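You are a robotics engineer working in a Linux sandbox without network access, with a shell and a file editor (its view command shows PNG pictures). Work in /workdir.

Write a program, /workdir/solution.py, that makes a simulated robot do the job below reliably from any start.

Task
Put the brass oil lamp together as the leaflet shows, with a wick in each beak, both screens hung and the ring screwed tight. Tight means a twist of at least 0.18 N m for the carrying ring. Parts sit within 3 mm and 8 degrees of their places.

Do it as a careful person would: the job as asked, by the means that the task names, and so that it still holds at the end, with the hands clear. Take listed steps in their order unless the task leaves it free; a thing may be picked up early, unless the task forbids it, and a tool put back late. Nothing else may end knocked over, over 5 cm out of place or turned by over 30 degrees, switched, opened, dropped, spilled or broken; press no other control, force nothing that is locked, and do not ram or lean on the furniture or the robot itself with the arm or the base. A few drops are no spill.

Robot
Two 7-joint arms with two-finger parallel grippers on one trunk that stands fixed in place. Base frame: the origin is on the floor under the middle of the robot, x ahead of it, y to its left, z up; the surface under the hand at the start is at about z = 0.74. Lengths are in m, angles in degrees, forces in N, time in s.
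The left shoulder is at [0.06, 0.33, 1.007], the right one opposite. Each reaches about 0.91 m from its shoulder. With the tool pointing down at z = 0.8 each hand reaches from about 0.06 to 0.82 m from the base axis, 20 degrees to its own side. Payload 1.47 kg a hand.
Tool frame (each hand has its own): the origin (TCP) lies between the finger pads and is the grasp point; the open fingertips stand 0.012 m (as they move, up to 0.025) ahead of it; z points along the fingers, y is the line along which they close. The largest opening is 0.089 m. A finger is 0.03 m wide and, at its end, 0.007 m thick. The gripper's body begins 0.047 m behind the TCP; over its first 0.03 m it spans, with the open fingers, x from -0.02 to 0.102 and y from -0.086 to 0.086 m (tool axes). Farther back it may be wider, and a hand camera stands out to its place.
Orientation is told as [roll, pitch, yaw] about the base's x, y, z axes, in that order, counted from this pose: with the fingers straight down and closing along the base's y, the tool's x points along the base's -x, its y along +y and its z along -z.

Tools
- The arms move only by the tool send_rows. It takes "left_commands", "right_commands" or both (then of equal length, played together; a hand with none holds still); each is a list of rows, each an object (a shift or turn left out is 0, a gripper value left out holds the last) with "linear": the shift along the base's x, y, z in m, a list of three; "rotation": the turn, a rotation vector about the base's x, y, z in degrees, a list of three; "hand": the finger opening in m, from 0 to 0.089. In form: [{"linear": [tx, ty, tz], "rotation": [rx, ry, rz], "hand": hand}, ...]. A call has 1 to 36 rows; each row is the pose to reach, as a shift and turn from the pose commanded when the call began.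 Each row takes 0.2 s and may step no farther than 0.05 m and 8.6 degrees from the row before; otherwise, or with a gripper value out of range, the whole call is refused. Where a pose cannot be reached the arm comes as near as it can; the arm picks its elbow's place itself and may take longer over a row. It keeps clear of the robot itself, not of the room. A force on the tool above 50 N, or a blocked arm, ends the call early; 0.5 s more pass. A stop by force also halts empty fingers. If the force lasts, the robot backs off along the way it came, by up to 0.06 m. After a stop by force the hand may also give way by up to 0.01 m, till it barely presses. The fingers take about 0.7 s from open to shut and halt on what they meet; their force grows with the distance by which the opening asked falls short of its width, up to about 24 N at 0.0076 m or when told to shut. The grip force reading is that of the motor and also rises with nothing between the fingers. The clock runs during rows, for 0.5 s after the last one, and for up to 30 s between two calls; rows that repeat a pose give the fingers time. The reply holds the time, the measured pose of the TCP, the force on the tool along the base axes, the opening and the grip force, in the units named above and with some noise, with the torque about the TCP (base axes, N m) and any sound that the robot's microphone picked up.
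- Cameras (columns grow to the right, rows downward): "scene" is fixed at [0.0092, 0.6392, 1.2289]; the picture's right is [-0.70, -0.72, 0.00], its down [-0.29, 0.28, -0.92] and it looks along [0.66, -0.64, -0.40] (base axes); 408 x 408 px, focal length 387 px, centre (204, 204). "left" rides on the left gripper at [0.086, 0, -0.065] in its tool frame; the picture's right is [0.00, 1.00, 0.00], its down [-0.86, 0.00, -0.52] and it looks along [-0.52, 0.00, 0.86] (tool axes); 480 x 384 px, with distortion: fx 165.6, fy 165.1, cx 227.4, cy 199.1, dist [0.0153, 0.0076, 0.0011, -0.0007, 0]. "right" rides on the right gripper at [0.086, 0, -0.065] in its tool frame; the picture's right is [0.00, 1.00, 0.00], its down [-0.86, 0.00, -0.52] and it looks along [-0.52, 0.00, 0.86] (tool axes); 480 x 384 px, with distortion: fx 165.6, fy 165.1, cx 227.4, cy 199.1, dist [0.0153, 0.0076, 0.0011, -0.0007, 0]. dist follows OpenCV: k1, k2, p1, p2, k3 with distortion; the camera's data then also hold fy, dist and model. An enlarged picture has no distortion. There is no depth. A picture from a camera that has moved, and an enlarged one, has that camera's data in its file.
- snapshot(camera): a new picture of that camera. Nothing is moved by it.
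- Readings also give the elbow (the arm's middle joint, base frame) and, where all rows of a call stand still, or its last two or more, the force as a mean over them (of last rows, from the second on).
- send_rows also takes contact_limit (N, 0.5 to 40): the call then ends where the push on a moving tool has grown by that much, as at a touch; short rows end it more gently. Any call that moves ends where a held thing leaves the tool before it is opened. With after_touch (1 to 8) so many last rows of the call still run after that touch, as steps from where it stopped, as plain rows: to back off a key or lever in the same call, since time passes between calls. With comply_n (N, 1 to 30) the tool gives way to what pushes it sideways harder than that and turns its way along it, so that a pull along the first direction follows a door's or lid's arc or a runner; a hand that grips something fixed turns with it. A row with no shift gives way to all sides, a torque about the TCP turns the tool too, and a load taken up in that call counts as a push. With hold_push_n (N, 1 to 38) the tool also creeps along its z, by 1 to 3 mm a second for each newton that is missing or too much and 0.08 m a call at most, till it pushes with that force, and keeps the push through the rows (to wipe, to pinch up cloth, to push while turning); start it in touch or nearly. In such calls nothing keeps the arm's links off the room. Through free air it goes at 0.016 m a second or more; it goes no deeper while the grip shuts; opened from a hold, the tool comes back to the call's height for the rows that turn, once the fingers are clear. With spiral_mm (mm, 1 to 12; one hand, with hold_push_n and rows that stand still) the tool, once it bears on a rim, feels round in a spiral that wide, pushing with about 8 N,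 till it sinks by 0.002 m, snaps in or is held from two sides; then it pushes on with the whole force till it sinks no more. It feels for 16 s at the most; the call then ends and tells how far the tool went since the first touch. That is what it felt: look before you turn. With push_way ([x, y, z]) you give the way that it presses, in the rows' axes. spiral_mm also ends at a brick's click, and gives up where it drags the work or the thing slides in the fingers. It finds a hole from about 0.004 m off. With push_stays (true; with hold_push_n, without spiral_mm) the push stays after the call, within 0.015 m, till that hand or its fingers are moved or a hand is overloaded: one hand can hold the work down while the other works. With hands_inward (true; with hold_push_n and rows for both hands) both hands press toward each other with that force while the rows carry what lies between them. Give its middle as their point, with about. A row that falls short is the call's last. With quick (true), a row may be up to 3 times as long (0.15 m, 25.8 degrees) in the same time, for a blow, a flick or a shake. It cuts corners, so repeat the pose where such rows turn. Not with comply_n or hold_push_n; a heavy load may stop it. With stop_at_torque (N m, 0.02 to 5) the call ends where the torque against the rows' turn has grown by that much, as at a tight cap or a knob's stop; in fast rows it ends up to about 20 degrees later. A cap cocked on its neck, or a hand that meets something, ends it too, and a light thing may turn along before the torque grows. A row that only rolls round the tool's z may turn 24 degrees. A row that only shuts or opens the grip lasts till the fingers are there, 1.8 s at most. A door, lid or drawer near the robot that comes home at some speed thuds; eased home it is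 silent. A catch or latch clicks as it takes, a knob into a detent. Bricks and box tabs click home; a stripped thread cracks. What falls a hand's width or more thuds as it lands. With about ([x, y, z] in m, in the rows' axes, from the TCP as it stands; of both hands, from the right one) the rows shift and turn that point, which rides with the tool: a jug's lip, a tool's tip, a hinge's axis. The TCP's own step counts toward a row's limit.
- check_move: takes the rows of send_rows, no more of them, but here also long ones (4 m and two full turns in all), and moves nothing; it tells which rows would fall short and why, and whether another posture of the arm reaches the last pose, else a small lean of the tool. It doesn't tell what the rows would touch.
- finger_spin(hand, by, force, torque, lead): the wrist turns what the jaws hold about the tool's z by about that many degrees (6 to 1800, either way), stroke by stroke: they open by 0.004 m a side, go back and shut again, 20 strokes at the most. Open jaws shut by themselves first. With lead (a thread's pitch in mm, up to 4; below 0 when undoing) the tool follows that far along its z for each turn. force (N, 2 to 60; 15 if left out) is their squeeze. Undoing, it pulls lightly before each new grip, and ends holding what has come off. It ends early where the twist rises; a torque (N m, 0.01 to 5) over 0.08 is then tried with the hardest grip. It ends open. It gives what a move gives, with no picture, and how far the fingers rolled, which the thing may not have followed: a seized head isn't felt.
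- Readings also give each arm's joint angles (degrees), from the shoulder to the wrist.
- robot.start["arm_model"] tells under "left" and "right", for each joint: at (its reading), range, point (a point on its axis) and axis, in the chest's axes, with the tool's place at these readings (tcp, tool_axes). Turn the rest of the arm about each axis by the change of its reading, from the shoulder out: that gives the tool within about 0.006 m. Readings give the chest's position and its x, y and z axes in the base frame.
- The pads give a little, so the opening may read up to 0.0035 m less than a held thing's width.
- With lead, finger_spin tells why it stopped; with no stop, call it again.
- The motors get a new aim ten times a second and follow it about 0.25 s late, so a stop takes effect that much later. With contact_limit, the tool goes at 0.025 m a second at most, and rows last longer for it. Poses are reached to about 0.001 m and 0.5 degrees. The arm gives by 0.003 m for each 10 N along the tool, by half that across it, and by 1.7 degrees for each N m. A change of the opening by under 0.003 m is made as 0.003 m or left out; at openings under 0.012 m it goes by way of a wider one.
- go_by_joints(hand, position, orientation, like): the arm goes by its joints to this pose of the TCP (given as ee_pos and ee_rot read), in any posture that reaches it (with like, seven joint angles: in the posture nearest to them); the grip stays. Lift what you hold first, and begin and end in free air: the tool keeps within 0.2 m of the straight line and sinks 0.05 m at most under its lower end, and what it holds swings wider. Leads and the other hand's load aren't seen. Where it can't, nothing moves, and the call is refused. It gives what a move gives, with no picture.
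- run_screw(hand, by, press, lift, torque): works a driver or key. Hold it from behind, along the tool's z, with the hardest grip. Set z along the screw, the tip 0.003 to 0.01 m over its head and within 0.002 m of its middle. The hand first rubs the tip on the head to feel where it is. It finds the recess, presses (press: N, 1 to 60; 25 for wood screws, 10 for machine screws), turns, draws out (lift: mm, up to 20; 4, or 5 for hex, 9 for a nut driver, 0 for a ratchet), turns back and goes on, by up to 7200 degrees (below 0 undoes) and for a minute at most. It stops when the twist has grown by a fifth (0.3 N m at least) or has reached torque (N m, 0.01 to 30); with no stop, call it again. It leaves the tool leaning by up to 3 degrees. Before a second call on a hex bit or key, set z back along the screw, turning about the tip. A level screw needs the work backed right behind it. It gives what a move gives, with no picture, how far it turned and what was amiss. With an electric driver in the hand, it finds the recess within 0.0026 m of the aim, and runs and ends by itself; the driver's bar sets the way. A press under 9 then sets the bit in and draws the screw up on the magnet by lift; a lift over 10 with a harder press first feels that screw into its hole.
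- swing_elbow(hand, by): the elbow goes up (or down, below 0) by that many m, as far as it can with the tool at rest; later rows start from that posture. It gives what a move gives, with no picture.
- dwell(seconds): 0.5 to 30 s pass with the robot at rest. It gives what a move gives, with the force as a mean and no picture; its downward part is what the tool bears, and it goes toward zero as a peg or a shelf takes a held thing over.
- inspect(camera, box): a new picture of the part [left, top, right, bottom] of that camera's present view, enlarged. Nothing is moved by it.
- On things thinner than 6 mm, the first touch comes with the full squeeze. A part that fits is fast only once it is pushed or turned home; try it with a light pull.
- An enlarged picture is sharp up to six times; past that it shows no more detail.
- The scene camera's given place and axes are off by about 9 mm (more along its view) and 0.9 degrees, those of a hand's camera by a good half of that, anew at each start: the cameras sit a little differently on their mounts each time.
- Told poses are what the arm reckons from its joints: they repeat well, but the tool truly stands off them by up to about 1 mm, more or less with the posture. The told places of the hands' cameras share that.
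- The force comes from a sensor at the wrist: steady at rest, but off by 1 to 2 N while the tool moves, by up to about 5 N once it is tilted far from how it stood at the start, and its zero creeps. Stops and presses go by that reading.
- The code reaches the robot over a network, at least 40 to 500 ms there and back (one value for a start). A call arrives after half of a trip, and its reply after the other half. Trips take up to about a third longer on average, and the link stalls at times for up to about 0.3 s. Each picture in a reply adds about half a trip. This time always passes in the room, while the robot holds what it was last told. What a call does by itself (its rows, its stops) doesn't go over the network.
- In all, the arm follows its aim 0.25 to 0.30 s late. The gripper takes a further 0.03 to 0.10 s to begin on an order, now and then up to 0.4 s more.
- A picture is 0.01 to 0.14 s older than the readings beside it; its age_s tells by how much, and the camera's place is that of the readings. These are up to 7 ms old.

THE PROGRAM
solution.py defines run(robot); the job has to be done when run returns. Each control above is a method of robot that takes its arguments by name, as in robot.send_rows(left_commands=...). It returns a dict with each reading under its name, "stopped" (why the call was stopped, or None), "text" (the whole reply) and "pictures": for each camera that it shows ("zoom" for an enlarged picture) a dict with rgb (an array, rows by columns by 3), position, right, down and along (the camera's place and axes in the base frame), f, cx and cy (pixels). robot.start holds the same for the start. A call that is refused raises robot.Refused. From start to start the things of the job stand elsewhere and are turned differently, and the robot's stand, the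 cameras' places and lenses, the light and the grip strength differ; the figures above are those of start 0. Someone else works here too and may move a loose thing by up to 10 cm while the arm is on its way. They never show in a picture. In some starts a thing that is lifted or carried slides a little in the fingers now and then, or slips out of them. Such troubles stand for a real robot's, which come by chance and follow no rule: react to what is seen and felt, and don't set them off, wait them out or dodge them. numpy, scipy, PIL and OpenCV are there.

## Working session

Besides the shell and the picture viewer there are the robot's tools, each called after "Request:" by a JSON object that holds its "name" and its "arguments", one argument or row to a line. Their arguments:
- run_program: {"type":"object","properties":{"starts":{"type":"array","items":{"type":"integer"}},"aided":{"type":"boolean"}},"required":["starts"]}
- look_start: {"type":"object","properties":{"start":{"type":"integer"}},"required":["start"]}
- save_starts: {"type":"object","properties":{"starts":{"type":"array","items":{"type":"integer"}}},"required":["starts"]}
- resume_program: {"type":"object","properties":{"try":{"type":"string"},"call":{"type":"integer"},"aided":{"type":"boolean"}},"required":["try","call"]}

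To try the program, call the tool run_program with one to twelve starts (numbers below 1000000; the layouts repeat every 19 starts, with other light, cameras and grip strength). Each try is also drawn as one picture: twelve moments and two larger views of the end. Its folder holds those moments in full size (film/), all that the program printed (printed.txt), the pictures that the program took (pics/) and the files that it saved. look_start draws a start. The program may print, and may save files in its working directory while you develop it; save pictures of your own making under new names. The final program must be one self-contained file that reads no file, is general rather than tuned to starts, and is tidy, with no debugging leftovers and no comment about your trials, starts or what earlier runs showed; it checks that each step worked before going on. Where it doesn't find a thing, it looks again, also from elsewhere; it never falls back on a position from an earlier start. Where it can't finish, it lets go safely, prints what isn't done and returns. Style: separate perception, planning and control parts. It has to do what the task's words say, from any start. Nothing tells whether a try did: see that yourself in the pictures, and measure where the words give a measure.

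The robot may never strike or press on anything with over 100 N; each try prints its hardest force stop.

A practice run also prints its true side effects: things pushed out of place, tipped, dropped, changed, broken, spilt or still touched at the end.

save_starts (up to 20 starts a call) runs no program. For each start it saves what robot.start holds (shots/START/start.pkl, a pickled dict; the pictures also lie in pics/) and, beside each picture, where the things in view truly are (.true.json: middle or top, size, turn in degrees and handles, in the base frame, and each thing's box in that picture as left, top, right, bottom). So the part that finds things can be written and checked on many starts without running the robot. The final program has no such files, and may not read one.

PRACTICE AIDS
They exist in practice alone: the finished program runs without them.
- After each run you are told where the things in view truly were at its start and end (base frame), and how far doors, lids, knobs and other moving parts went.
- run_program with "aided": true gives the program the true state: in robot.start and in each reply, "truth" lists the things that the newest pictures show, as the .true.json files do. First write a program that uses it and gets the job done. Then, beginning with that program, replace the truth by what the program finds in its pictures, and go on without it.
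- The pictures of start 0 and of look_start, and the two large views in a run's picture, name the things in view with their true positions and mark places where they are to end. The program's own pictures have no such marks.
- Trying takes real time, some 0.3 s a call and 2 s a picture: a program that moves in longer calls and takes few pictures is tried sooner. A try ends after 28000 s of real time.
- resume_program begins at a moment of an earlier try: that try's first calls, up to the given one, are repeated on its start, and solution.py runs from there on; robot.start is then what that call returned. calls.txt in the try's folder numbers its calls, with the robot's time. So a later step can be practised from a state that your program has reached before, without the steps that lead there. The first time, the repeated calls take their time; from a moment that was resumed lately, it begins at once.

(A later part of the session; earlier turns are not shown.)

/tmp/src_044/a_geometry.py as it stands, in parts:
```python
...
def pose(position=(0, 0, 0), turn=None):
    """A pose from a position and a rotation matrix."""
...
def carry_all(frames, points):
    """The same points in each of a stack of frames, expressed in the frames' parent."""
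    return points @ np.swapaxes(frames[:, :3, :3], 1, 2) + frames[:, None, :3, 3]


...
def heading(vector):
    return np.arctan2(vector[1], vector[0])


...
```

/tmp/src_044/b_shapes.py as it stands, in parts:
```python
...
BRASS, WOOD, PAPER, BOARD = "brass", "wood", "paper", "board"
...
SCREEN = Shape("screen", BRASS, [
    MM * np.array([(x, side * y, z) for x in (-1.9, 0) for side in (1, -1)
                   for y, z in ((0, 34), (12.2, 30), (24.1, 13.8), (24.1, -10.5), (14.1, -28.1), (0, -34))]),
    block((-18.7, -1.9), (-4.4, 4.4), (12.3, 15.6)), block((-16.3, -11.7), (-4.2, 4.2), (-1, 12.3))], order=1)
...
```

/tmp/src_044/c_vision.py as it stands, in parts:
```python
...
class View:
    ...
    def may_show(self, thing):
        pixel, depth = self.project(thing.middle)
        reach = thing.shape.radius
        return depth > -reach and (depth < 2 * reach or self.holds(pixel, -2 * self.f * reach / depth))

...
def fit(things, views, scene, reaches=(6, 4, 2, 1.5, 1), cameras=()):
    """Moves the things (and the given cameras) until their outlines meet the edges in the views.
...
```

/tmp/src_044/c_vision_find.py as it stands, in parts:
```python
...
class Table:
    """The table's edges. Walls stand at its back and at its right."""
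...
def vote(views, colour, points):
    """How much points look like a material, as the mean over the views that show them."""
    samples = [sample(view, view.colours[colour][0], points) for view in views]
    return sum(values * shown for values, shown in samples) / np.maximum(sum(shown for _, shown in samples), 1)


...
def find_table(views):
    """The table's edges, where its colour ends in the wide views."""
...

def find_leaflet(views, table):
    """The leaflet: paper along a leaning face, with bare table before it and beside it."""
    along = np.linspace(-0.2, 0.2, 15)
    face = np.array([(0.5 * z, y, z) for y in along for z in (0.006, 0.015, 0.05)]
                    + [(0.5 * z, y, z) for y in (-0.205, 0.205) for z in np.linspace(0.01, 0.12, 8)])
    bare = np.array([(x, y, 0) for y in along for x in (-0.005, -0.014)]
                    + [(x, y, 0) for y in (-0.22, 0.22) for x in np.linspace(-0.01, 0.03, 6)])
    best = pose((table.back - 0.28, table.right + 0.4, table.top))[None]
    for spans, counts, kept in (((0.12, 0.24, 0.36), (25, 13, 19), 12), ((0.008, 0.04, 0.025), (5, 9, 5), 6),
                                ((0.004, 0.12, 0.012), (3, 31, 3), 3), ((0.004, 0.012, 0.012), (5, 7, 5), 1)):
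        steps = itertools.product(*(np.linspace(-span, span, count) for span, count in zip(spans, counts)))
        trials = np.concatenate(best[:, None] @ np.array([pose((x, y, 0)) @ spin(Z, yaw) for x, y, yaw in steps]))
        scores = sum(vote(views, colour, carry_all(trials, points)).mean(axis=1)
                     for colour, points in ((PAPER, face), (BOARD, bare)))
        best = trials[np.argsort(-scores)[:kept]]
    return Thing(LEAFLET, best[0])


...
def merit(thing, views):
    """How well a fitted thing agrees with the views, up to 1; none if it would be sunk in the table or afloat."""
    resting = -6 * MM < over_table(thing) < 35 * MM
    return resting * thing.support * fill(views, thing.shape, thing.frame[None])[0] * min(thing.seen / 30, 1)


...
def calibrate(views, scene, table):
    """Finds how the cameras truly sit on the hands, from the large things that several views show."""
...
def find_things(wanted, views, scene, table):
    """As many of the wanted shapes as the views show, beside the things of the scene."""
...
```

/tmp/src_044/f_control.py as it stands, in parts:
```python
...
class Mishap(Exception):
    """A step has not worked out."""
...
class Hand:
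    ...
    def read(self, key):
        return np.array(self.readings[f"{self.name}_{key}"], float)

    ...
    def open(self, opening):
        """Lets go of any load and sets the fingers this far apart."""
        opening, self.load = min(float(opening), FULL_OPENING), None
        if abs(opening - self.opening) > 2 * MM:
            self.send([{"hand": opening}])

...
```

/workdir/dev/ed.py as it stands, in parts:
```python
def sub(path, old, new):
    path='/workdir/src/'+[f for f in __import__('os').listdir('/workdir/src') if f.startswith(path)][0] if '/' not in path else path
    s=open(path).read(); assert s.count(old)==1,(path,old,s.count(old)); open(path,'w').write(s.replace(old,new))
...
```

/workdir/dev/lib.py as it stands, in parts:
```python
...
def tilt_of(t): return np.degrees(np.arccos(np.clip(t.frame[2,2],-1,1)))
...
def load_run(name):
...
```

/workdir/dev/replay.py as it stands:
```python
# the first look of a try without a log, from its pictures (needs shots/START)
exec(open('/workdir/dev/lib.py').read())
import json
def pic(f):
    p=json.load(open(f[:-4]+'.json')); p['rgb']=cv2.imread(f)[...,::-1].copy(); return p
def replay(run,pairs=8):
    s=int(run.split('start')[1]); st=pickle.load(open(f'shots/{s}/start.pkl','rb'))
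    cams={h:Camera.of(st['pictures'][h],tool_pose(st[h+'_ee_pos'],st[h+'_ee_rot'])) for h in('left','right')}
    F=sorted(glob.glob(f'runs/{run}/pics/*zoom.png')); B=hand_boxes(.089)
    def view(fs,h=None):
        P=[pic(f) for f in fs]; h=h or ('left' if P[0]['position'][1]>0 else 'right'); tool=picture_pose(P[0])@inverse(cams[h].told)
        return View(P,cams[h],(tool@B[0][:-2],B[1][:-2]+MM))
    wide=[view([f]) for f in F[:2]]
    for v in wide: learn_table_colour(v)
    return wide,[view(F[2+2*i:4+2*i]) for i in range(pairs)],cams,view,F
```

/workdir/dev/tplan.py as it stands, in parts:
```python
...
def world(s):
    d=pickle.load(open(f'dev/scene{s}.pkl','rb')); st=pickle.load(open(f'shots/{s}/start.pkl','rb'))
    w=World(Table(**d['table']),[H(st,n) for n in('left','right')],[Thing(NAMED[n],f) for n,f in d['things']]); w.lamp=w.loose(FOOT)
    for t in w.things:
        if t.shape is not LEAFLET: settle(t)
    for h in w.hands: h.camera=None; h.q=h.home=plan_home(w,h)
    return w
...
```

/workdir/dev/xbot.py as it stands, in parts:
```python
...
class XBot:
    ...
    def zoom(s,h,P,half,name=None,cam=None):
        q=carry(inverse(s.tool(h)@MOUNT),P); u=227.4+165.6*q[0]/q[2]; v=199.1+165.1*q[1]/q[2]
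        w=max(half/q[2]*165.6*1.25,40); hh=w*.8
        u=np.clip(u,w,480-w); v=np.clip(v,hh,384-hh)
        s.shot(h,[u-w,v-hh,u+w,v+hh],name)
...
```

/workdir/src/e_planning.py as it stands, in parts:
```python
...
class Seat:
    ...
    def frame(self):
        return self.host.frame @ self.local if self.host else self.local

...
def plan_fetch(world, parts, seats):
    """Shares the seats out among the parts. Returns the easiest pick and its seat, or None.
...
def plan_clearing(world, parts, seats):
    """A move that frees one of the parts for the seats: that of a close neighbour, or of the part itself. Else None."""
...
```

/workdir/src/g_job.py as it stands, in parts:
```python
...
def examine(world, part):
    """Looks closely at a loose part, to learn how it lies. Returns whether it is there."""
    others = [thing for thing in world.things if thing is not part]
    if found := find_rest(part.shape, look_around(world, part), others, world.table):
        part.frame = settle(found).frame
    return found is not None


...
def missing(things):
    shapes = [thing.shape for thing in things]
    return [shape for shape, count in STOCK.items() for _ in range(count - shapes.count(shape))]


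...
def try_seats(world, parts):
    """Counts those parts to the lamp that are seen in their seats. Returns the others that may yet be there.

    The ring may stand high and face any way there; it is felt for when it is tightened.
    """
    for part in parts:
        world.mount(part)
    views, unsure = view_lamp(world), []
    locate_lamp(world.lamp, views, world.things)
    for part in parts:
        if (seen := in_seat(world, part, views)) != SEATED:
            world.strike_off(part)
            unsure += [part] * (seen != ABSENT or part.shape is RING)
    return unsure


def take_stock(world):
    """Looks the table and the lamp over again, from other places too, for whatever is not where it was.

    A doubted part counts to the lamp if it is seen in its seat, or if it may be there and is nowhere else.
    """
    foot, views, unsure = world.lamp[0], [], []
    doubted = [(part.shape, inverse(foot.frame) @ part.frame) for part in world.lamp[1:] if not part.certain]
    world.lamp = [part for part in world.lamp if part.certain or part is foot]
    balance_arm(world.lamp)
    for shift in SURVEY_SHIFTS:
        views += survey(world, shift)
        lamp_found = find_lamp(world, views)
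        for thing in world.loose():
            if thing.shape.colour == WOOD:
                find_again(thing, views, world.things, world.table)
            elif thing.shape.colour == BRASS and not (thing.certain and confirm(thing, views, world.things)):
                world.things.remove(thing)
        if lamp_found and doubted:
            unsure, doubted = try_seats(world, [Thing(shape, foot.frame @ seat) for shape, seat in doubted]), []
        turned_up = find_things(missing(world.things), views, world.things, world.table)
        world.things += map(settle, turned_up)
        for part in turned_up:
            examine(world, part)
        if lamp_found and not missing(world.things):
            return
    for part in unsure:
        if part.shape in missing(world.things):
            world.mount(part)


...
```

View /workdir/v/a.png

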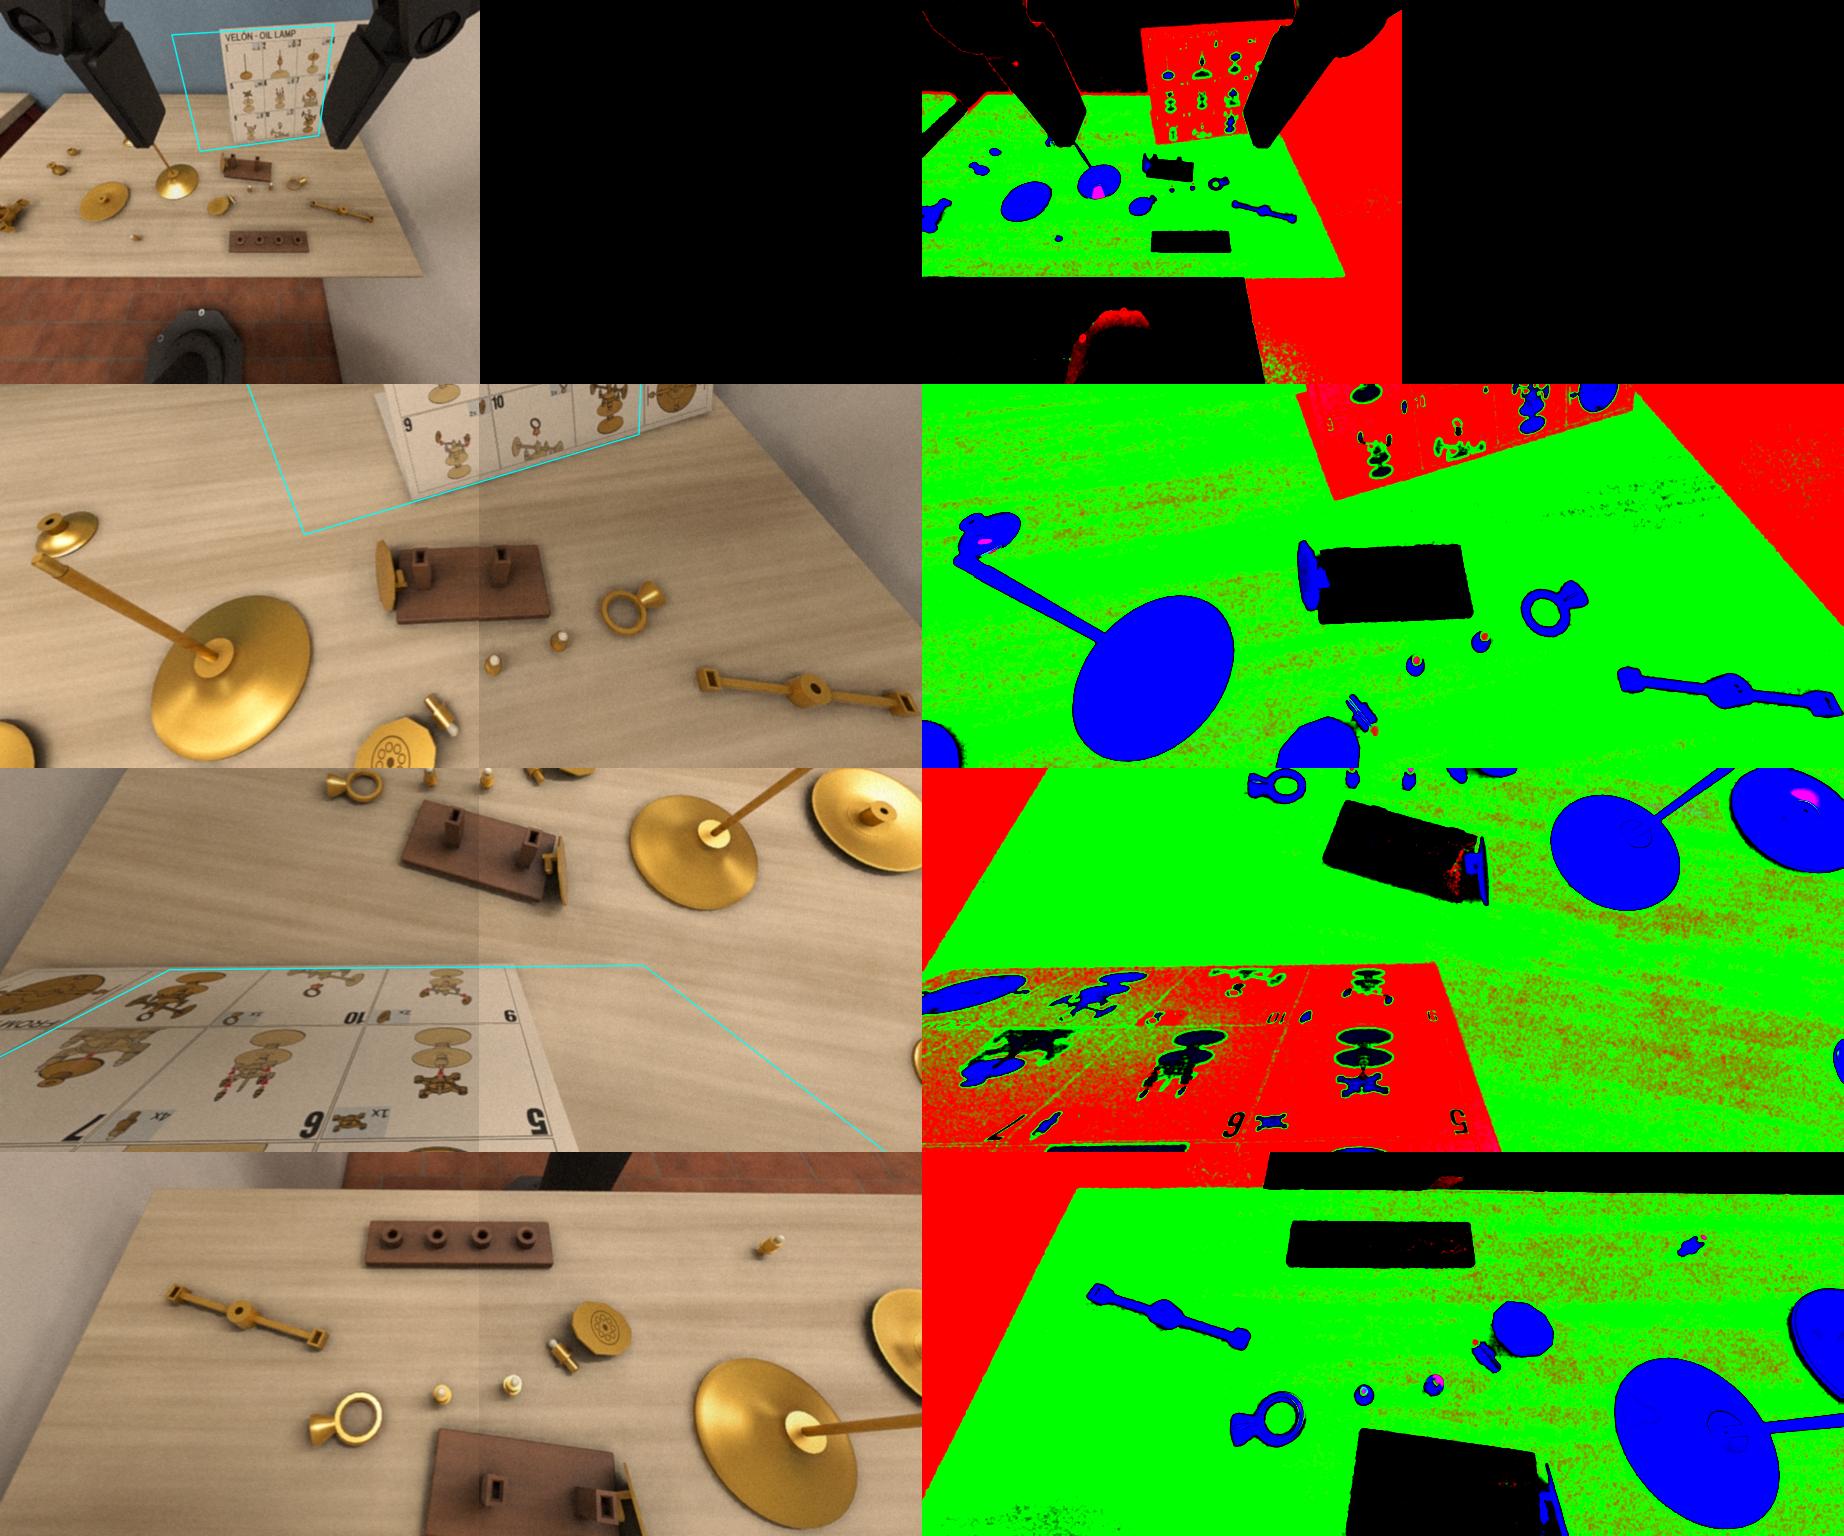

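```bash
cd /workdir; export OMP_NUM_THREADS=1 OPENBLAS_NUM_THREADS=1; cat > /tmp/a7.py <<'E'
exec(open('/workdir/dev/replay.py').read())
wide,views,cams,view,F=replay('044_start251')
table=find_table(wide)
l1=find_leaflet(wide+views,table); calibrate(views,[l1],table); l=find_leaflet(wide+views,table)
along = np.linspace(-0.2, 0.2, 15)
parts=[(PAPER,[(0.5 * z, y, z) for y in along for z in (0.006, 0.015, 0.05)]),(PAPER,[(0.5 * z, y, z) for y in (-0.205, 0.205) for z in np.linspace(0.01, 0.12, 8)]),(BOARD,[(x, y, 0) for y in along for x in (-0.005, -0.014)]),(BOARD,[(x, y, 0) for y in (-0.22, 0.22) for x in np.linspace(-0.01, 0.03, 6)])]
for dy in np.arange(-.16,.06,.01):
    f=(l.frame@pose((0,dy,0)))[None]; s=[vote(wide+views,c,carry_all(f,np.array(p)))[0] for c,p in parts]
    print(round(dy,2),[round(float(x.mean()),2) for x in s],round(np.r_[s[0],s[1]].mean()+np.r_[s[2],s[3]].mean(),3))
E
python /tmp/a7.py; python - <<'E'
import pickle,glob,numpy as np
rows=[]
for f in sorted(glob.glob('/workdir/runs/04[0-35]_*/log.pkl')):
    d=pickle.load(open(f,'rb')); fr=[x for n,x in d['things'] if n=='leaflet'][0]; t=d['table']; s=int(f.split('start')[1].split('/')[0])
    rows.append((s%19,s,round((t['back']-fr[0,3])*1000),round((fr[1,3]-t['right'])*1000),round(np.degrees(np.arctan2(fr[1,0],fr[0,0])))))
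print(sorted(rows))
E
```

```text
-0.16 [0.52, 0.35, 0.88, 0.15] 1.146
-0.15 [0.54, 0.48, 0.92, 0.17] 1.231
-0.14 [0.57, 0.52, 0.92, 0.36] 1.314
-0.13 [0.56, 0.51, 0.93, 0.46] 1.335
-0.12 [0.6, 0.53, 0.93, 0.63] 1.431
-0.11 [0.61, 0.44, 0.94, 0.64] 1.417
-0.1 [0.53, 0.17, 0.95, 0.63] 1.294
-0.09 [0.6, 0.17, 0.95, 0.64] 1.348
-0.08 [0.59, 0.16, 0.95, 0.65] 1.336
-0.07 [0.52, 0.16, 0.96, 0.67] 1.3
-0.06 [0.59, 0.17, 0.96, 0.67] 1.363
-0.05 [0.57, 0.16, 0.96, 0.7] 1.351
-0.04 [0.52, 0.2, 0.98, 0.68] 1.325
-0.03 [0.59, 0.3, 0.98, 0.71] 1.419
-0.02 [0.55, 0.3, 0.98, 0.75] 1.397
-0.01 [0.51, 0.43, 0.97, 0.77] 1.402
0.0 [0.55, 0.49, 0.98, 0.76] 1.453
0.01 [0.5, 0.41, 0.97, 0.76] 1.395
0.02 [0.47, 0.17, 0.97, 0.76] 1.306
0.03 [0.51, 0.13, 0.98, 0.77] 1.327
0.04 [0.46, 0.1, 0.97, 0.77] 1.282
0.05 [0.47, 0.16, 0.98, 0.75] 1.302
[(0, 209, 217, 410, -1), (0, 228, 234, 410, -1), (0, 247, 227, 410, -1), (1, 229, 266, 446, 0), (1, 248, 254, 460, 0), (2, 230, 284, 230, 6), (3, 212, 248, 400, -3), (3, 231, 241, 414, -2), (4, 213, 252, 254, 10), (4, 232, 273, 244, 10), (4, 251, 282, 245, 10), (5, 214, 266, 364, 1), (5, 233, 268, 360, 0), (6, 215, 224, 356, -2), (6, 234, 207, 354, -3), (7, 216, 274, 331, 7), (7, 235, 265, 309, 8), (7, 254, 279, 324, 7), (8, 217, 250, 300, -11), (8, 236, 250, 318, -12), (9, 218, 285, 353, -6), (9, 237, 273, 355, -5), (10, 219, 246, 286, 1), (10, 238, 242, 274, 1), (11, 220, 259, 384, -14), (11, 239, 262, 374, -15), (12, 221, 236, 253, 7), (12, 240, 232, 264, 6), (13, 222, 233, 314, -3), (13, 241, 236, 316, -3), (13, 260, 260, 299, -3), (14, 223, 245, 406, -1), (14, 242, 228, 414, -1), (15, 224, 274, 350, 2), (15, 243, 284, 356, 2), (16, 225, 232, 364, 1), (16, 244, 224, 378, 0), (17, 207, 240, 320, 0), (17, 226, 228, 324, 0), (17, 245, 228, 324, 0), (18, 208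, 274, 310, 1), (18, 227, 281, 230, 3), (18, 246, 278, 320, 1)]
```

```bash
cd /workdir; export OMP_NUM_THREADS=1 OPENBLAS_NUM_THREADS=1; grep -h "^REST#" runs/03[3-9]_*/log.txt runs/04*/log.txt | wc -l; grep "^REST#.* None" runs/03[3-9]_*/log.txt runs/04*/log.txt | cut -c1-150; cat > /tmp/e2.py <<'E'
exec(open('/workdir/dev/ed.py').read())
F='/workdir/src/c_vision_find.py'
sub(F,'''def find_leaflet(views, table):''','''def paperness(views, points):
    """How much points look like paper (1) rather than table (-1). A hand or a drawing there says nothing."""
    paper, board = vote(views, PAPER, points), vote(views, BOARD, points)
    return (paper - board) / (paper + board + 0.1)


def find_leaflet(views, table):''')
sub(F,'''        scores = sum(vote(views, colour, carry_all(trials, points)).mean(axis=1)
                     for colour, points in ((PAPER, face), (BOARD, bare)))
        best = trials[np.argsort(-scores)[:kept]]
''','''        on_face, beside = (paperness(views, carry_all(trials, points)).mean(axis=1) for points in (face, bare))
        best = trials[np.argsort(beside - on_face)[:kept]]
''')
E
python /tmp/e2.py; cat > dev/tleaf.py <<'E'
exec(open('/workdir/dev/replay.py').read())
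for run in sys.argv[1:]:
    d,view,cams=load_run(run); ns=sorted(d['views']); V=[view(n,True) for n in ns[:10]]; table=Table(**d['table']); s=int(run.split('start')[1])
    old=[x for n,x in d['things'] if n=='leaflet'][0]; t0=time.time(); new=find_leaflet(V,table).frame; dt=time.time()-t0
    for c in cams.values(): c.correction=np.eye(4)
    raw=find_leaflet(V[:2],table).frame
    f=lambda fr:f"{fr[0,3]*1000:.0f} {fr[1,3]*1000:.0f} {np.degrees(heading(fr[:2,0])):.1f}"
    print(f'{s%19:2}',s,'old',f(old),'| new',f(new),'| wide only',f(raw),f'{dt:.1f}s',flush=True)
E
R=$(ls runs | grep "^04[0-35]_"); A=$(echo "$R" | sed -n '1~2p'); B=$(echo "$R" | sed -n '2~2p'); (python dev/tleaf.py $A > /tmp/l1 & python dev/tleaf.py $B > /tmp/l2; wait); sort -n /tmp/l1 /tmp/l2
```

```text
213
 0 209 old 865 -290 -0.9 | new 865 -290 -0.9 | wide only 860 -290 -1.8 2.0s
 0 228 old 864 -290 -1.4 | new 864 -294 -0.7 | wide only 870 -286 0.0 2.5s
 0 247 old 867 -290 -0.9 | new 866 -294 -0.4 | wide only 868 -296 0.9 2.5s
 1 229 old 732 -302 -0.4 | new 732 -304 0.2 | wide only 730 -304 0.0 2.6s
 1 248 old 732 -300 -0.3 | new 732 -300 0.0 | wide only 720 -310 -0.2 2.7s
 2 230 old 758 -418 5.8 | new 759 -421 6.4 | wide only 761 -418 6.9 2.6s
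 3 212 old 790 -348 -2.7 | new 790 -348 -2.7 | wide only 792 -344 -3.2 1.9s
 3 231 old 793 -350 -2.3 | new 793 -350 -2.3 | wide only 794 -354 -2.6 2.4s
 4 213 old 778 -410 9.9 | new 779 -409 10.4 | wide only 778 -417 11.6 2.0s
 4 232 old 777 -408 10.1 | new 780 -411 10.4 | wide only 784 -403 11.1 2.1s
 4 251 old 780 -411 10.1 | new 781 -408 10.4 | wide only 785 -402 11.5 2.5s
 5 214 old 632 -192 0.5 | new 632 -192 0.4 | wide only 640 -200 -0.2 2.7s
 5 233 old 630 -192 -0.2 | new 632 -196 0.3 | wide only 636 -196 1.2 2.5s
 6 215 old 774 -396 -2.3 | new 776 -398 -1.9 | wide only 780 -396 -1.4 2.6s
 6 234 old 775 -398 -3.0 | new 776 -398 -2.3 | wide only 764 -392 -3.9 2.5s
 7 216 old 780 -289 7.0 | new 780 -289 7.4 | wide only 782 -299 7.0 2.4s
 7 235 old 777 -287 7.6 | new 779 -290 7.6 | wide only 774 -287 7.6 2.3s
 7 254 old 775 -288 7.2 | new 777 -296 8.3 | wide only 775 -297 7.8 2.8s
 8 217 old 844 -400 -11.5 | new 844 -400 -11.5 | wide only 847 -404 -10.7 2.3s
 8 236 old 848 -398 -11.8 | new 847 -402 -10.6 | wide only 836 -486 -9.2 2.4s
 9 218 old 725 -399 -6.5 | new 725 -401 -5.8 | wide only 723 -402 -6.1 2.4s
 9 237 old 725 -401 -5.5 | new 727 -403 -5.6 | wide only 727 -406 -6.4 1.9s
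10 219 old 700 -366 0.7 | new 700 -362 0.4 | wide only 697 -362 0.5 2.1s
10 238 old 700 -366 0.7 | new 701 -366 0.9 | wide only 700 -360 1.9 2.5s
11 220 old 787 -328 -14.3 | new 787 -328 -14.3 | wide only 772 -337 -14.1 2.4s
11 239 old 788 -326 -14.8 | new 788 -326 -14.4 | wide only 788 -329 -15.2 2.3s
12 221 old 702 -447 6.5 | new 705 -449 6.8 | wide only 702 -450 7.6 1.9s
12 240 old 702 -448 6.0 | new 703 -448 6.2 | wide only 700 -462 6.7 2.6s
13 222 old 809 -350 -3.5 | new 811 -354 -2.8 | wide only 813 -360 -2.6 2.3s
13 241 old 810 -352 -3.4 | new 810 -352 -3.4 | wide only 813 -354 -2.7 1.9s
13 260 old 810 -353 -3.2 | new 809 -352 -3.0 | wide only 819 -352 -2.7 2.6s
14 223 old 861 -234 -1.2 | new 860 -236 -0.0 | wide only 861 -230 -0.5 2.1s
14 242 old 858 -234 -0.7 | new 860 -234 -0.7 | wide only 856 -238 0.0 2.5s
15 224 old 672 -350 1.6 | new 672 -350 1.8 | wide only 670 -350 1.4 1.9s
15 243 old 670 -348 1.8 | new 670 -348 1.8 | wide only 674 -348 0.3 2.0s
16 225 old 826 -328 0.7 | new 830 -328 0.5 | wide only 830 -338 0.2 2.4s
16 244 old 826 -326 0.0 | new 828 -328 -0.0 | wide only 831 -334 0.9 2.0s
17 207 old 826 -428 -0.2 | new 826 -428 -0.3 | wide only 822 -428 1.4 2.8s
17 226 old 826 -432 0.2 | new 826 -434 0.3 | wide only 832 -430 -0.7 2.8s
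17 245 old 826 -428 0.3 | new 826 -428 0.2 | wide only 826 -428 1.5 2.4s
18 208 old 772 -450 0.7 | new 773 -450 1.6 | wide only 785 -529 3.2 3.0s
18 227 old 777 -526 2.7 | new 775 -452 1.6 | wide only 773 -452 -0.2 2.4s
18 246 old 776 -448 1.2 | new 776 -448 1.5 | wide only 776 -528 2.7 1.9s
```

```bash
cd /workdir; export OMP_NUM_THREADS=1 OPENBLAS_NUM_THREADS=1; cat > /tmp/a8.py <<'E'
exec(open('/workdir/dev/replay.py').read())
along = np.linspace(-0.2, 0.2, 15)
face = np.array([(0.5 * z, y, z) for y in along for z in (0.006, 0.015, 0.05)]+ [(0.5 * z, y, z) for y in (-0.205, 0.205) for z in np.linspace(0.01, 0.12, 8)])
bareA = np.array([(x, y, 0) for y in along for x in (-0.005, -0.014)]+ [(x, y, 0) for y in (-0.22, 0.22) for x in np.linspace(-0.01, 0.03, 6)])
bareB = np.array([(x, y, 0) for y in along for x in (-0.005, -0.014)]+ [(x, y, 0) for y in (-0.24,-0.22, 0.22,0.24) for x in np.linspace(0, 0.04, 5)])
bareC = np.array([(x, y, 0) for y in along for x in (-0.005, -0.014)]+ [(x, y, 0) for y in (-0.22, 0.22,0.24,0.26) for x in np.linspace(0, 0.04, 5)])
def margins(V,f):
    dys=np.arange(-.15,.151,.005); T=np.array([f@pose((0,dy,0)) for dy in dys]); out=[]
    for bare in (bareA,bareB,bareC):
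        s=paperness(V,carry_all(T,face)).mean(1)-paperness(V,carry_all(T,bare)).mean(1); out.append(s[abs(dys)<.021].max()-s[abs(dys)>.04].max())
    return out
wide,views,cams,view,F=replay('044_start251'); table=find_table(wide); l=find_leaflet(wide+views,table); print(l.frame[:2,3]); calibrate(views,[l],table); l=find_leaflet(wide+views,table); print(l.frame[:2,3],margins(wide+views,l.frame))
things=find_things(missing([]),views,[l],table)
for t in things: print(t.shape.name,(t.middle*1000).round(),round(tilt_of(t)),round(t.support,2),t.seen,round(merit(t,[v for v in views if v.may_show(t)]),2))
fit(things,views,things+[l],(2,1.5,1,1),list(cams.values()))
print([(t.middle*1000,tilt_of(t),merit(t,views)) for t in find_things([SCREEN],views,things+[l],table)])
pickle.dump((things,l),open('/tmp/t251.pkl','wb')) if 0 else None
rows=[]
for run in sorted(r.split('/')[1] for r in glob.glob('runs/04[0-35]_*')):
    d,view,cams=load_run(run); ns=sorted(d['views']); V=[view(n,True) for n in ns[:10]]
    old=[x for n,x in d['things'] if n=='leaflet'][0]
    if '227' in run: old=old@pose((0,.075,0))
    rows.append(margins(V,old)+margins(V[:2],old))
rows=np.array(rows); print(np.sort(rows,axis=0)[:6]); print(np.median(rows,axis=0))
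E
python /tmp/a8.py
```

```text
[ 0.78 -0.41]
[ 0.78 -0.41] [np.float64(0.23244122996342031), np.float64(0.24851886560320968), np.float64(0.23930289392330018)]
wick stand [ 422. -302.  753.] 0 0.89 335 0.88
screen rest [ 639. -252.  772.] 0 0.58 581 0.49
foot [599. -41. 845.] 0 0.71 1266 0.68
drip dish [532. 141. 750.] 0 0.89 503 0.83
oil font [478. 369. 755.] 0 0.93 352 0.8
cover [763. 155. 753.] 0 0.85 136 0.82
screen arm [ 502. -501.  751.] 0 0.96 335 0.94
screen [ 513. -174.  746.] 68 0.66 277 0.58
screen [ 653. -180.  760.] 88 0.76 307 0.63
baluster [630. 317. 759.] 0 0.91 145 0.75
carrying ring [ 589. -392.  748.] 98 0.86 295 0.73
bead [704. 319. 750.] 0 0.8 42 0.59
wick holder [ 535. -208.  746.] 105 0.8 108 0.7
wick holder [427.  18. 757.] 0 0.68 84 0.59
wick holder [ 570. -315.  757.] 0 0.71 71 0.58
wick holder [ 563. -256.  757.] 0 0.66 98 0.49
[]
[[-0.01  0.22  0.21 -0.04 -0.05  0.1 ]
 [ 0.12  0.25  0.22  0.01  0.03  0.15]
 [ 0.13  0.25  0.22  0.01  0.12  0.2 ]
 [ 0.13  0.26  0.23  0.03  0.13  0.2 ]
 [ 0.14  0.26  0.24  0.08  0.19  0.2 ]
 [ 0.14  0.27  0.25  0.09  0.2   0.2 ]]
[0.25 0.34 0.32 0.21 0.29 0.3 ]
```

```bash
cd /workdir; export OMP_NUM_THREADS=1 OPENBLAS_NUM_THREADS=1; cat > /tmp/e3.py <<'E'
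exec(open('/workdir/dev/ed.py').read())
F='/workdir/src/c_vision_find.py'; J='/workdir/src/g_job.py'
sub(F,'''    """The leaflet: paper along a leaning face, with bare table before it and beside it."""''','''    """The leaflet: paper along a leaning face, with bare table before it and beside it.

    The wall at its right looks much like paper, so its left end counts for more.
    """''')
sub(F,'''[(x, y, 0) for y in (-0.22, 0.22) for x in np.linspace(-0.01, 0.03, 6)])''','''[(x, y, 0) for y in (-0.22, 0.22, 0.24, 0.26) for x in np.linspace(0, 0.04, 5)])''')
sub(J,'''    A doubted part counts to the lamp if it is seen in its seat, or if it may be there and is nowhere else.
    """
    foot, views, unsure = world.lamp[0], [], []
''','''    A doubted part counts to the lamp if it is seen in its seat, or if it may be there and is nowhere else.
    What looks like a part from afar but not from near by is a mirage, and is left out of the search.
    """
    foot, views, unsure, mirages = world.lamp[0], [], [], []
''')
sub(J,'''        turned_up = find_things(missing(world.things), views, world.things, world.table)
        world.things += map(settle, turned_up)
        for part in turned_up:
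            examine(world, part)
''','''        turned_up = find_things(missing(world.things), views, world.things + mirages, world.table)
        world.things += map(settle, turned_up)
        mirages += [thing for thing in turned_up if not examine(world, thing) and thing.shape.colour == BRASS]
        world.things = [thing for thing in world.things if thing not in mirages]
''')
sub(J,'''        for part in parts:
            examine(world, part)
        plan = plan_fetch(world, parts, seats) or plan_clearing(world, parts, seats)
''','''        for part in parts:
            part.certain = examine(world, part)
            if not part.certain:
                raise Mishap(f"the {shape.name} is not where it was")
        plan = plan_fetch(world, parts, seats) or plan_clearing(world, parts, seats)
''')
E
python /tmp/e3.py; cat runs/044_start260/printed.txt; sed -n '318,350p' runs/044_start260/calls.txt | tr '\n' ';'; ls runs/044_start260/film; sed -n 45,145p src/f_control.py; grep -n "^MOUNT_NEXT screen$" -A12 runs/045_start260/log.txt | cut -c1-170 | tail -40
```

```text
Trying again: the right hand did not get where it was sent.
The lamp is put together, with the ring tightened to 0.28 N m.
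318 635.7 s send_rows;319 635.9 s inspect;320 636.2 s inspect;321 638.1 s send_rows;322 644.0 s send_rows;323 645.5 s send_rows;324 646.7 s send_rows;325 648.5 s send_rows;326 648.8 s inspect;327 649.1 s inspect;328 653.9 s send_rows;329 656.1 s go_by_joints;330 658.0 s go_by_joints;331 659.7 s go_by_joints;332 661.4 s go_by_joints;333 661.6 s inspect;334 666.1 s send_rows;335 666.4 s inspect;336 670.1 s send_rows;337 671.3 s send_rows;338 672.9 s send_rows;339 675.5 s go_by_joints;340 680.5 s send_rows;341 681.7 s send_rows;342 683.5 s send_rows;343 686.5 s go_by_joints;344 688.0 s send_rows;345 688.3 s inspect;346 690.9 s go_by_joints;347 692.5 s go_by_joints;348 692.8 s inspect;349 696.5 s go_by_joints;350 700.1 s go_by_joints;00_0s.png
01_26s.png
02_94s.png
03_120s.png
04_174s.png
05_224s.png
06_323s.png
07_403s.png
08_561s.png
09_693s.png
10_907s.png
11_1000s.png
    @property
    def opening(self):
        return float(np.clip(self.read("finger_gap"), 0, FULL_OPENING))

    @property
    def torque(self):
        """The twist against a clockwise roll, in N m."""
        return -self.read("wrist_torque") @ self.tool[:3, 2]

    @property
    def boxes(self):
        """The gripper and its load as boxes in the tool's frame."""
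        load = [(inverse(self.grip.tool) @ self.load.shape.boxes[0], self.load.shape.boxes[1])] if self.load else []
        return merged([hand_boxes(self.opening)] + load)

    def call(self, control, **arguments):
        """Runs one of the robot's controls and keeps track of the load. Returns why it stopped early, or None."""
        try:
            self.readings.update(control(**arguments))
        except self.robot.Refused as refusal:
            raise Refusal(f"the {self.name} arm refused a move ({refusal})") from None
        if self.load:
            self.load.frame = self.tool @ inverse(self.grip.tool)
            if self.opening < 0.4 * self.grip.width or "left the tool" in (self.readings["stopped"] or ""):
                lost = self.load
                lost.frame = raised(lost.frame, TABLE_TOP - lost.cloud[:, 2].min())
                self.open(self.grip.width + SPARES[1][0])
                raise Slip(f"the {lost.shape.name} slipped out of the fingers")
        return self.readings["stopped"]

    def send(self, rows, **options):
        return self.call(self.robot.send_rows, **{f"{self.name}_commands": rows}, **options)

    def follow(self, way, **options):
        """Takes the tool through poses, one a row. Returns why it stopped early, or None."""
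        for first in range(0, len(way), MOST_ROWS):
            start = self.tool
            rows = [{"linear": (frame - start)[:3, 3].tolist(),
                     "rotation": np.degrees(turn_between(start, frame)).tolist()}
                    for frame in way[first:first + MOST_ROWS]]
            if stopped := self.send(rows, **options):
                return stopped
        return None

    def move(self, *goals, stride=0.015):
        """Takes the tool through free air, straight from goal to goal."""
        way = [frame for a, b in zip((self.tool, *goals), goals) for frame in straight_way(a, b, stride, 5 * DEG)]
        if self.follow(way) or norm((self.tool - goals[-1])[:3, 3]) > 0.012:
            raise Mishap(f"the {self.name} hand did not get where it was sent")

    def feel(self, legs, limit):
        """Takes the tool along (goal, stride) legs until it meets something. Returns whether it did."""
        starts = [self.tool] + [goal for goal, _ in legs]
        way = [frame for start, (goal, stride) in zip(starts, legs)
               for frame in straight_way(start, goal, stride, 2 * DEG)]
        return bool(self.follow(way, contact_limit=limit))

    def wriggle(self, width):
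        """Presses the load down while feeling about for the way in. Returns whether it has found one."""
        return bool(self.send([{}] * 2, hold_push_n=5, spiral_mm=width / MM, push_way=[0, 0, -1]))

    def roll(self, degrees, stride, **options):
        """Turns the tool about its own axis, clockwise as seen from behind. Returns why it stopped early, or None."""
        axis, count = self.tool[:3, 2], int(np.ceil(abs(degrees) / stride))
        return self.send([{"rotation": (axis * degrees * (i + 1) / count).tolist()} for i in range(count)], **options)

    def swing(self, posture, splits=4):
        """Goes straight through joint space, in legs short enough for the robot to accept them."""
        way = joint_way(self.q, posture)
        tools = self.chain.forward(way)[0]
        places = tools[:, :3, 3]
        stray = norm(places - np.linspace(places[0], places[-1], len(places))).max()
        if stray < 0.12 and places[:, 2].min() > places[[0, -1], 2].min() - 0.03:
            with suppress(Refusal):
                if self.call(self.robot.go_by_joints, hand=self.name, position=places[-1].tolist(),
                             orientation=tool_angles(tools[-1]).tolist(), like=np.degrees(posture).tolist()):
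                    raise Mishap(f"the {self.name} arm was stopped on its way")
                return
        if splits:
            self.swing((way[0] + posture) / 2, splits - 1)
            self.swing(posture, splits - 1)
        else:
            self.move(*tools[1:])

    def open(self, opening):
        """Lets go of any load and sets the fingers this far apart."""
        opening, self.load = min(float(opening), FULL_OPENING), None
        if abs(opening - self.opening) > 2 * MM:
            self.send([{"hand": opening}])

    def grasp(self, part, grip):
        """Shuts the fingers on a part and checks that they hold it as meant."""
        self.send([{"hand": 0.0}])
        if not max(grip.width - 5 * MM, 0.4 * grip.width) < self.opening < grip.width + 4 * MM:
            raise Mishap(f"the fingers did not get hold of the {part.shape.name}")
        self.load, tool = part, inverse(part.frame) @ self.tool
        self.grip = replace(grip, tool=tool @ pose(carry(inverse(tool), grip.contact) * Y))

    def picture(self, window):
        self.call(self.robot.inspect, camera=self.name, box=[int(edge) for edge in window])
        return self.readings["pictures"]["zoom"]
411:MOUNT_NEXT screen
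412-PICK <right grip [4] cost 0.1 at [542.9 -34.3 769.8] z[-0. -0. -1.]> 
413-  303 t601 r joints dq [-3.4  0.1  4.2 -0.  -1.5 -0.1  1.1] P[543.7 -33.6 975.2] F[ 0.1 -0.4 -0.2] T[6. 1. 1.] g36.3 
414-  304 t602 r joints  P[542.6 -34.4 854.6] F[-0.1 -0.3 -0.2] T[ 5. -1.  1.] g36.3 
415-  305 t604 r rows n=1 P[542.9 -34.2 855.1] F[ 0.   0.  -0.1] T[0. 0. 1.] g64.4 
416-  306 t604 r zoom [185, 155, 275, 227] 
417-CONFIRM screen True d[-0.5  0.1  0. ] r[-0.  -0.  -0.8]
418-  307 t607 r rows n=11 contact_limit=4 P[542.4 -34.6 807.7] F[-0.1 -0.3 -0.2] T[ 3. -2.  0.] g64.4 
419-  308 t607 r zoom [173, 168, 288, 260] 
420-CONFIRM screen True d[ 0.1 -0.2  0. ] r[-0.  -0.  -0.5]
421-  309 t611 r rows n=12 contact_limit=4 P[542.6 -34.5 769.8] F[ 0.2 -0.2  0.1] T[2. 2. 1.] g64.4 
422-  310 t613 r rows n=1 P[542.7 -34.4 770.2] F[-0.1 -0.2  0.1] T[3. 0. 1.] g48.1 
423-  311 t615 r rows n=9 P[542.1 -34.3 855. ] F[ 0.  -0.4 -0.8] T[6. 1. 0.] g48.1 
--
443:MOUNT_NEXT screen
444-PICK <right grip [77] cost 1.2 at [ 691.  -427.1  792.5] z[ 0.3 -0.6 -0.7]> 
445-  326 t642 r rows n=1 P[524.2  74.4 984.8] F[0.4 0.  0.5] T[-6. -3.  2.] g17.9 
446-  327 t645 r joints  P[ 462.3  -73.1 1100.3] F[-0.1 -0.2  0.1] T[ 2. -1. -1.] g17.9 
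447-  328 t647 r joints  P[ 669.  -385.2  863.4] F[ 0.  -0.3 -0.7] T[-3. -2.  2.] g17.9 
448-  329 t647 r zoom [152, 145, 262, 233] 
449-CONFIRM screen True d[ 1.4  0.6 -0. ] r[-0.  -0.  -2.8]
450-  330 t651 r rows n=14 contact_limit=4 P[ 684.8 -407.2  825.1] F[ 0.  -0.4 -0.5] T[-1. -1.  2.] g17.9 
451-  331 t651 r zoom [142, 156, 282, 268] 
452-CONFIRM screen True d[ 0.6  1.8 -0. ] r[ 0.   0.  -4.1]
453-  332 t656 r rows n=15 contact_limit=4 P[ 695.4 -423.7  791.9] F[ 0.  -0.5 -0.7] T[-2. -2.  3.] g17.9 
454-  333 t657 r rows n=1 P[ 695.4 -423.4  792.5] F[ 0.6 -1.1  1.5] T[-13.  -6.   3.] g2.1 
455-  334 t660 r rows n=9 P[ 678.4 -379.9  862.6] F[ 0.1 -0.4 -1.3] T[-4. -2.  1.] g2.1 
```

```bash
cd /workdir; cp -r src /tmp/src_046; cat > solution.py <<'E'
import cv2
def run(robot):
    print(robot.start["text"][:1500])
    for cam in ("right", "left"):
        r = robot.snapshot(camera=cam)
    r = robot.inspect(camera="right", box=[140, 140, 320, 284])
    r = robot.snapshot(camera="scene")
E
python - <<'E'
import cv2,numpy as np,glob,json
F=sorted(glob.glob('/workdir/runs/044_start260/pics/*zoom.png'))
G=[f for f in F if 345<int(f.split('/')[-1][:3])<400]
for f in G: print(f[-12:],json.load(open(f[:-4]+'.json'))['position'],end='; ')
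E
```

```text
349_zoom.png [0.4874, 0.0329, 0.9194]; 351_zoom.png [0.4881, 0.0318, 0.8733]; 358_zoom.png [0.5383, 0.0498, 1.0885]; 359_zoom.png [0.2618, 0.4664, 1.1505]; 361_zoom.png [0.5377, 0.0506, 1.0563]; 362_zoom.png [0.2617, 0.4664, 1.1505]; 368_zoom.png [0.5401, 0.0512, 1.0889]; 369_zoom.png [0.2617, 0.4664, 1.1505]; 376_zoom.png [0.7951, -0.3058, 0.8649]; 378_zoom.png [0.8047, -0.3432, 0.8279]; 388_zoom.png [0.4302, -0.5781, 0.9437]; 391_zoom.png [0.4615, -0.4425, 0.9991]; 395_zoom.png [0.4297, -0.306, 0.944]; 397_zoom.png [0.6552, -0.4194, 0.9697]; 
```

Request:
{"name": "resume_program", "arguments": {
  "try": "044_start260",
  "call": 338
}}

```text
start 260: the program ran to its end; ended at 674 s after 4 calls; force stops 1, the hardest at 50 N; side effects: ol screen2 is still touched; picture: runs/047_start260/film.png
truly, at the start (base frame, m): lamp foot middle [0.728, -0.033, 0.844], turned 2.0 degrees; lamp baluster middle [0.46, 0.252, 0.759], turned 131.0 degrees; drip dish middle [0.581, 0.141, 0.75], turned -20.0 degrees; brass bead middle [0.419, 0.026, 0.75], turned 141.0 degrees; oil font middle [0.562, 0.368, 0.755], turned -115.0 degrees; wick holder middle [0.699, -0.162, 0.757], turned 161.0 degrees; wick holder middle [0.489, -0.008, 0.757], turned 73.0 degrees; wick holder middle [0.526, -0.101, 0.757], turned 39.0 degrees; wick holder middle [0.476, -0.157, 0.757], turned -149.0 degrees; domed cover middle [0.432, 0.168, 0.753], turned 20.0 degrees; screen arm middle [0.461, -0.497, 0.751], turned 172.0 degrees; lamp screen middle [0.542, -0.033, 0.746], turned -51.0 degrees; lamp screen middle [0.703, -0.447, 0.758], turned -61.0 degrees; carrying ring middle [0.735, -0.229, 0.748], turned 72.0 degrees; wick stand middle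 [0.422, -0.3, 0.753], turned -90.0 degrees; screen rest middle [0.637, -0.25, 0.772], turned -90.0 degrees
truly, at the end (base frame, m): lamp foot middle [0.446, 0.136, 0.844], turned 0.0 degrees; lamp baluster middle [0.446, 0.136, 0.799], turned 126.0 degrees; drip dish middle [0.446, 0.136, 0.828], turned 27.0 degrees; brass bead middle [0.446, 0.136, 0.848], turned 145.0 degrees; oil font middle [0.446, 0.136, 0.873], turned -131.0 degrees; wick holder middle [0.478, 0.173, 0.893], turned -167.0 degrees; wick holder middle [0.408, 0.168, 0.893], turned 80.0 degrees; wick holder middle [0.483, 0.102, 0.893], turned 52.0 degrees; wick holder middle [0.413, 0.098, 0.893], turned -118.0 degrees; domed cover middle [0.446, 0.136, 0.901], turned 10.0 degrees; screen arm middle [0.446, 0.136, 0.925], turned -42.0 degrees; lamp screen middle [0.504, 0.085, 0.913], turned -42.0 degrees; lamp screen middle [0.708, -0.425, 0.781], turned -68.0 degrees; carrying ring middle [0.735, -0.229, 0.748], turned 72.0 degrees; screen rest middle [0.637, -0.25, 0.772], turned -90.0 degrees; leaflet middle [0.903, -0.358, 0.873], turned -93.0 degrees
time: 672.9
left_ee_pos: [0.3101, 0.38, 1.1103]
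left_ee_rot: [0.2, -14.8, -60.5]
left_ft_force: [0.4, 1.9, -0.1]
left_wrist_torque: [-0.28, 0.06, -0.04]
left_finger_gap: 0.0888
left_grip_force: 0.0
left_joint angles: [-25.6, -45.3, 0.0, 132.1, 14.7, 92.0, 94.6]
left_elbow: [-0.095, 0.256, 1.2501]
right_ee_pos: [0.7136, -0.3988, 0.8153]
right_ee_rot: [50.8, -19.9, 179.4]
right_ft_force: [0.0, -0.1, -1.2]
right_wrist_torque: [-0.07, 0.03, -0.01]
right_finger_gap: 0.0021
right_grip_force: 20.2
right_joint angles: [20.3, 84.3, -48.7, 26.3, -1.0, 96.0, -5.8]
right_elbow: [0.3499, -0.2651, 1.0019]
right hand out of reach, approached as far as the arm can: row 4 (row 4: the arm is stretched; short by 0.005 m and 0.0 degrees)
right joints allow a turn about the tool's z of: [180.0, -170.0]
chest position: [0.0001, 0.0001, 1.0068]
chest axes: [[1.0, 0.0, 0.0], [0.0, 1.0, 0.0], [0.0, 0.0, 1.0]]
stops so far: 1, the hardest at 50 N
```

```bash
cd /workdir; cat > solution.py <<'E'
def run(robot):
    print("\n".join(l for l in robot.start["text"].split("\n") if not l.startswith(("left", "chest")))[:1500])
E
```

```text
(no output)
```

Request:
{"name": "resume_program", "arguments": {
  "try": "044_start260",
  "call": 332
}}

```text
start 260: the program ran to its end; ended at 662 s after 0 calls; force stops 1, the hardest at 50 N; side effects: none; picture: runs/048_start260/film.png
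truly, at the start (base frame, m): lamp foot middle [0.728, -0.033, 0.844], turned 2.0 degrees; lamp baluster middle [0.46, 0.252, 0.759], turned 131.0 degrees; drip dish middle [0.581, 0.141, 0.75], turned -20.0 degrees; brass bead middle [0.419, 0.026, 0.75], turned 141.0 degrees; oil font middle [0.562, 0.368, 0.755], turned -115.0 degrees; wick holder middle [0.699, -0.162, 0.757], turned 161.0 degrees; wick holder middle [0.489, -0.008, 0.757], turned 73.0 degrees; wick holder middle [0.526, -0.101, 0.757], turned 39.0 degrees; wick holder middle [0.476, -0.157, 0.757], turned -149.0 degrees; domed cover middle [0.432, 0.168, 0.753], turned 20.0 degrees; screen arm middle [0.461, -0.497, 0.751], turned 172.0 degrees; lamp screen middle [0.542, -0.033, 0.746], turned -51.0 degrees; lamp screen middle [0.703, -0.447, 0.758], turned -61.0 degrees; carrying ring middle [0.735, -0.229, 0.748], turned 72.0 degrees; wick stand middle [0.422, -0.3, 0.753], turned -90.0 degrees; screen rest middle [0.637, -0.25, 0.772], turned -90.0 degrees
truly, at the end (base frame, m): lamp foot middle [0.446, 0.136, 0.844], turned 0.0 degrees; lamp baluster middle [0.446, 0.136, 0.799], turned 126.0 degrees; drip dish middle [0.446, 0.136, 0.828], turned 27.0 degrees; brass bead middle [0.446, 0.136, 0.848], turned 145.0 degrees; oil font middle [0.446, 0.136, 0.873], turned -131.0 degrees; wick holder middle [0.478, 0.173, 0.893], turned -167.0 degrees; wick holder middle [0.408, 0.168, 0.893], turned 80.0 degrees; wick holder middle [0.483, 0.102, 0.893], turned 52.0 degrees; wick holder middle [0.413, 0.098, 0.893], turned -118.0 degrees; domed cover middle [0.446, 0.136, 0.901], turned 10.0 degrees; screen arm middle [0.446, 0.136, 0.925], turned -42.0 degrees; lamp screen middle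 [0.504, 0.085, 0.913], turned -42.0 degrees; lamp screen middle [0.703, -0.447, 0.758], turned -61.0 degrees; carrying ring middle [0.735, -0.229, 0.748], turned 72.0 degrees; screen rest middle [0.637, -0.25, 0.772], turned -90.0 degrees; leaflet middle [0.903, -0.358, 0.873], turned -93.0 degrees
time: 661.4
right_ee_pos: [0.7092, -0.3682, 0.8572]
right_ee_rot: [50.8, -20.2, -171.6]
right_ft_force: [0.3, 0.0, -0.4]
right_wrist_torque: [-0.04, 0.03, -0.02]
right_finger_gap: 0.0177
right_grip_force: 0.0
right_joint angles: [34.3, 67.4, -45.2, 57.1, -10.6, 80.3, -8.0]
right_elbow: [0.3159, -0.2001, 1.0849]
stops so far: 1, the hardest at 50 N
```

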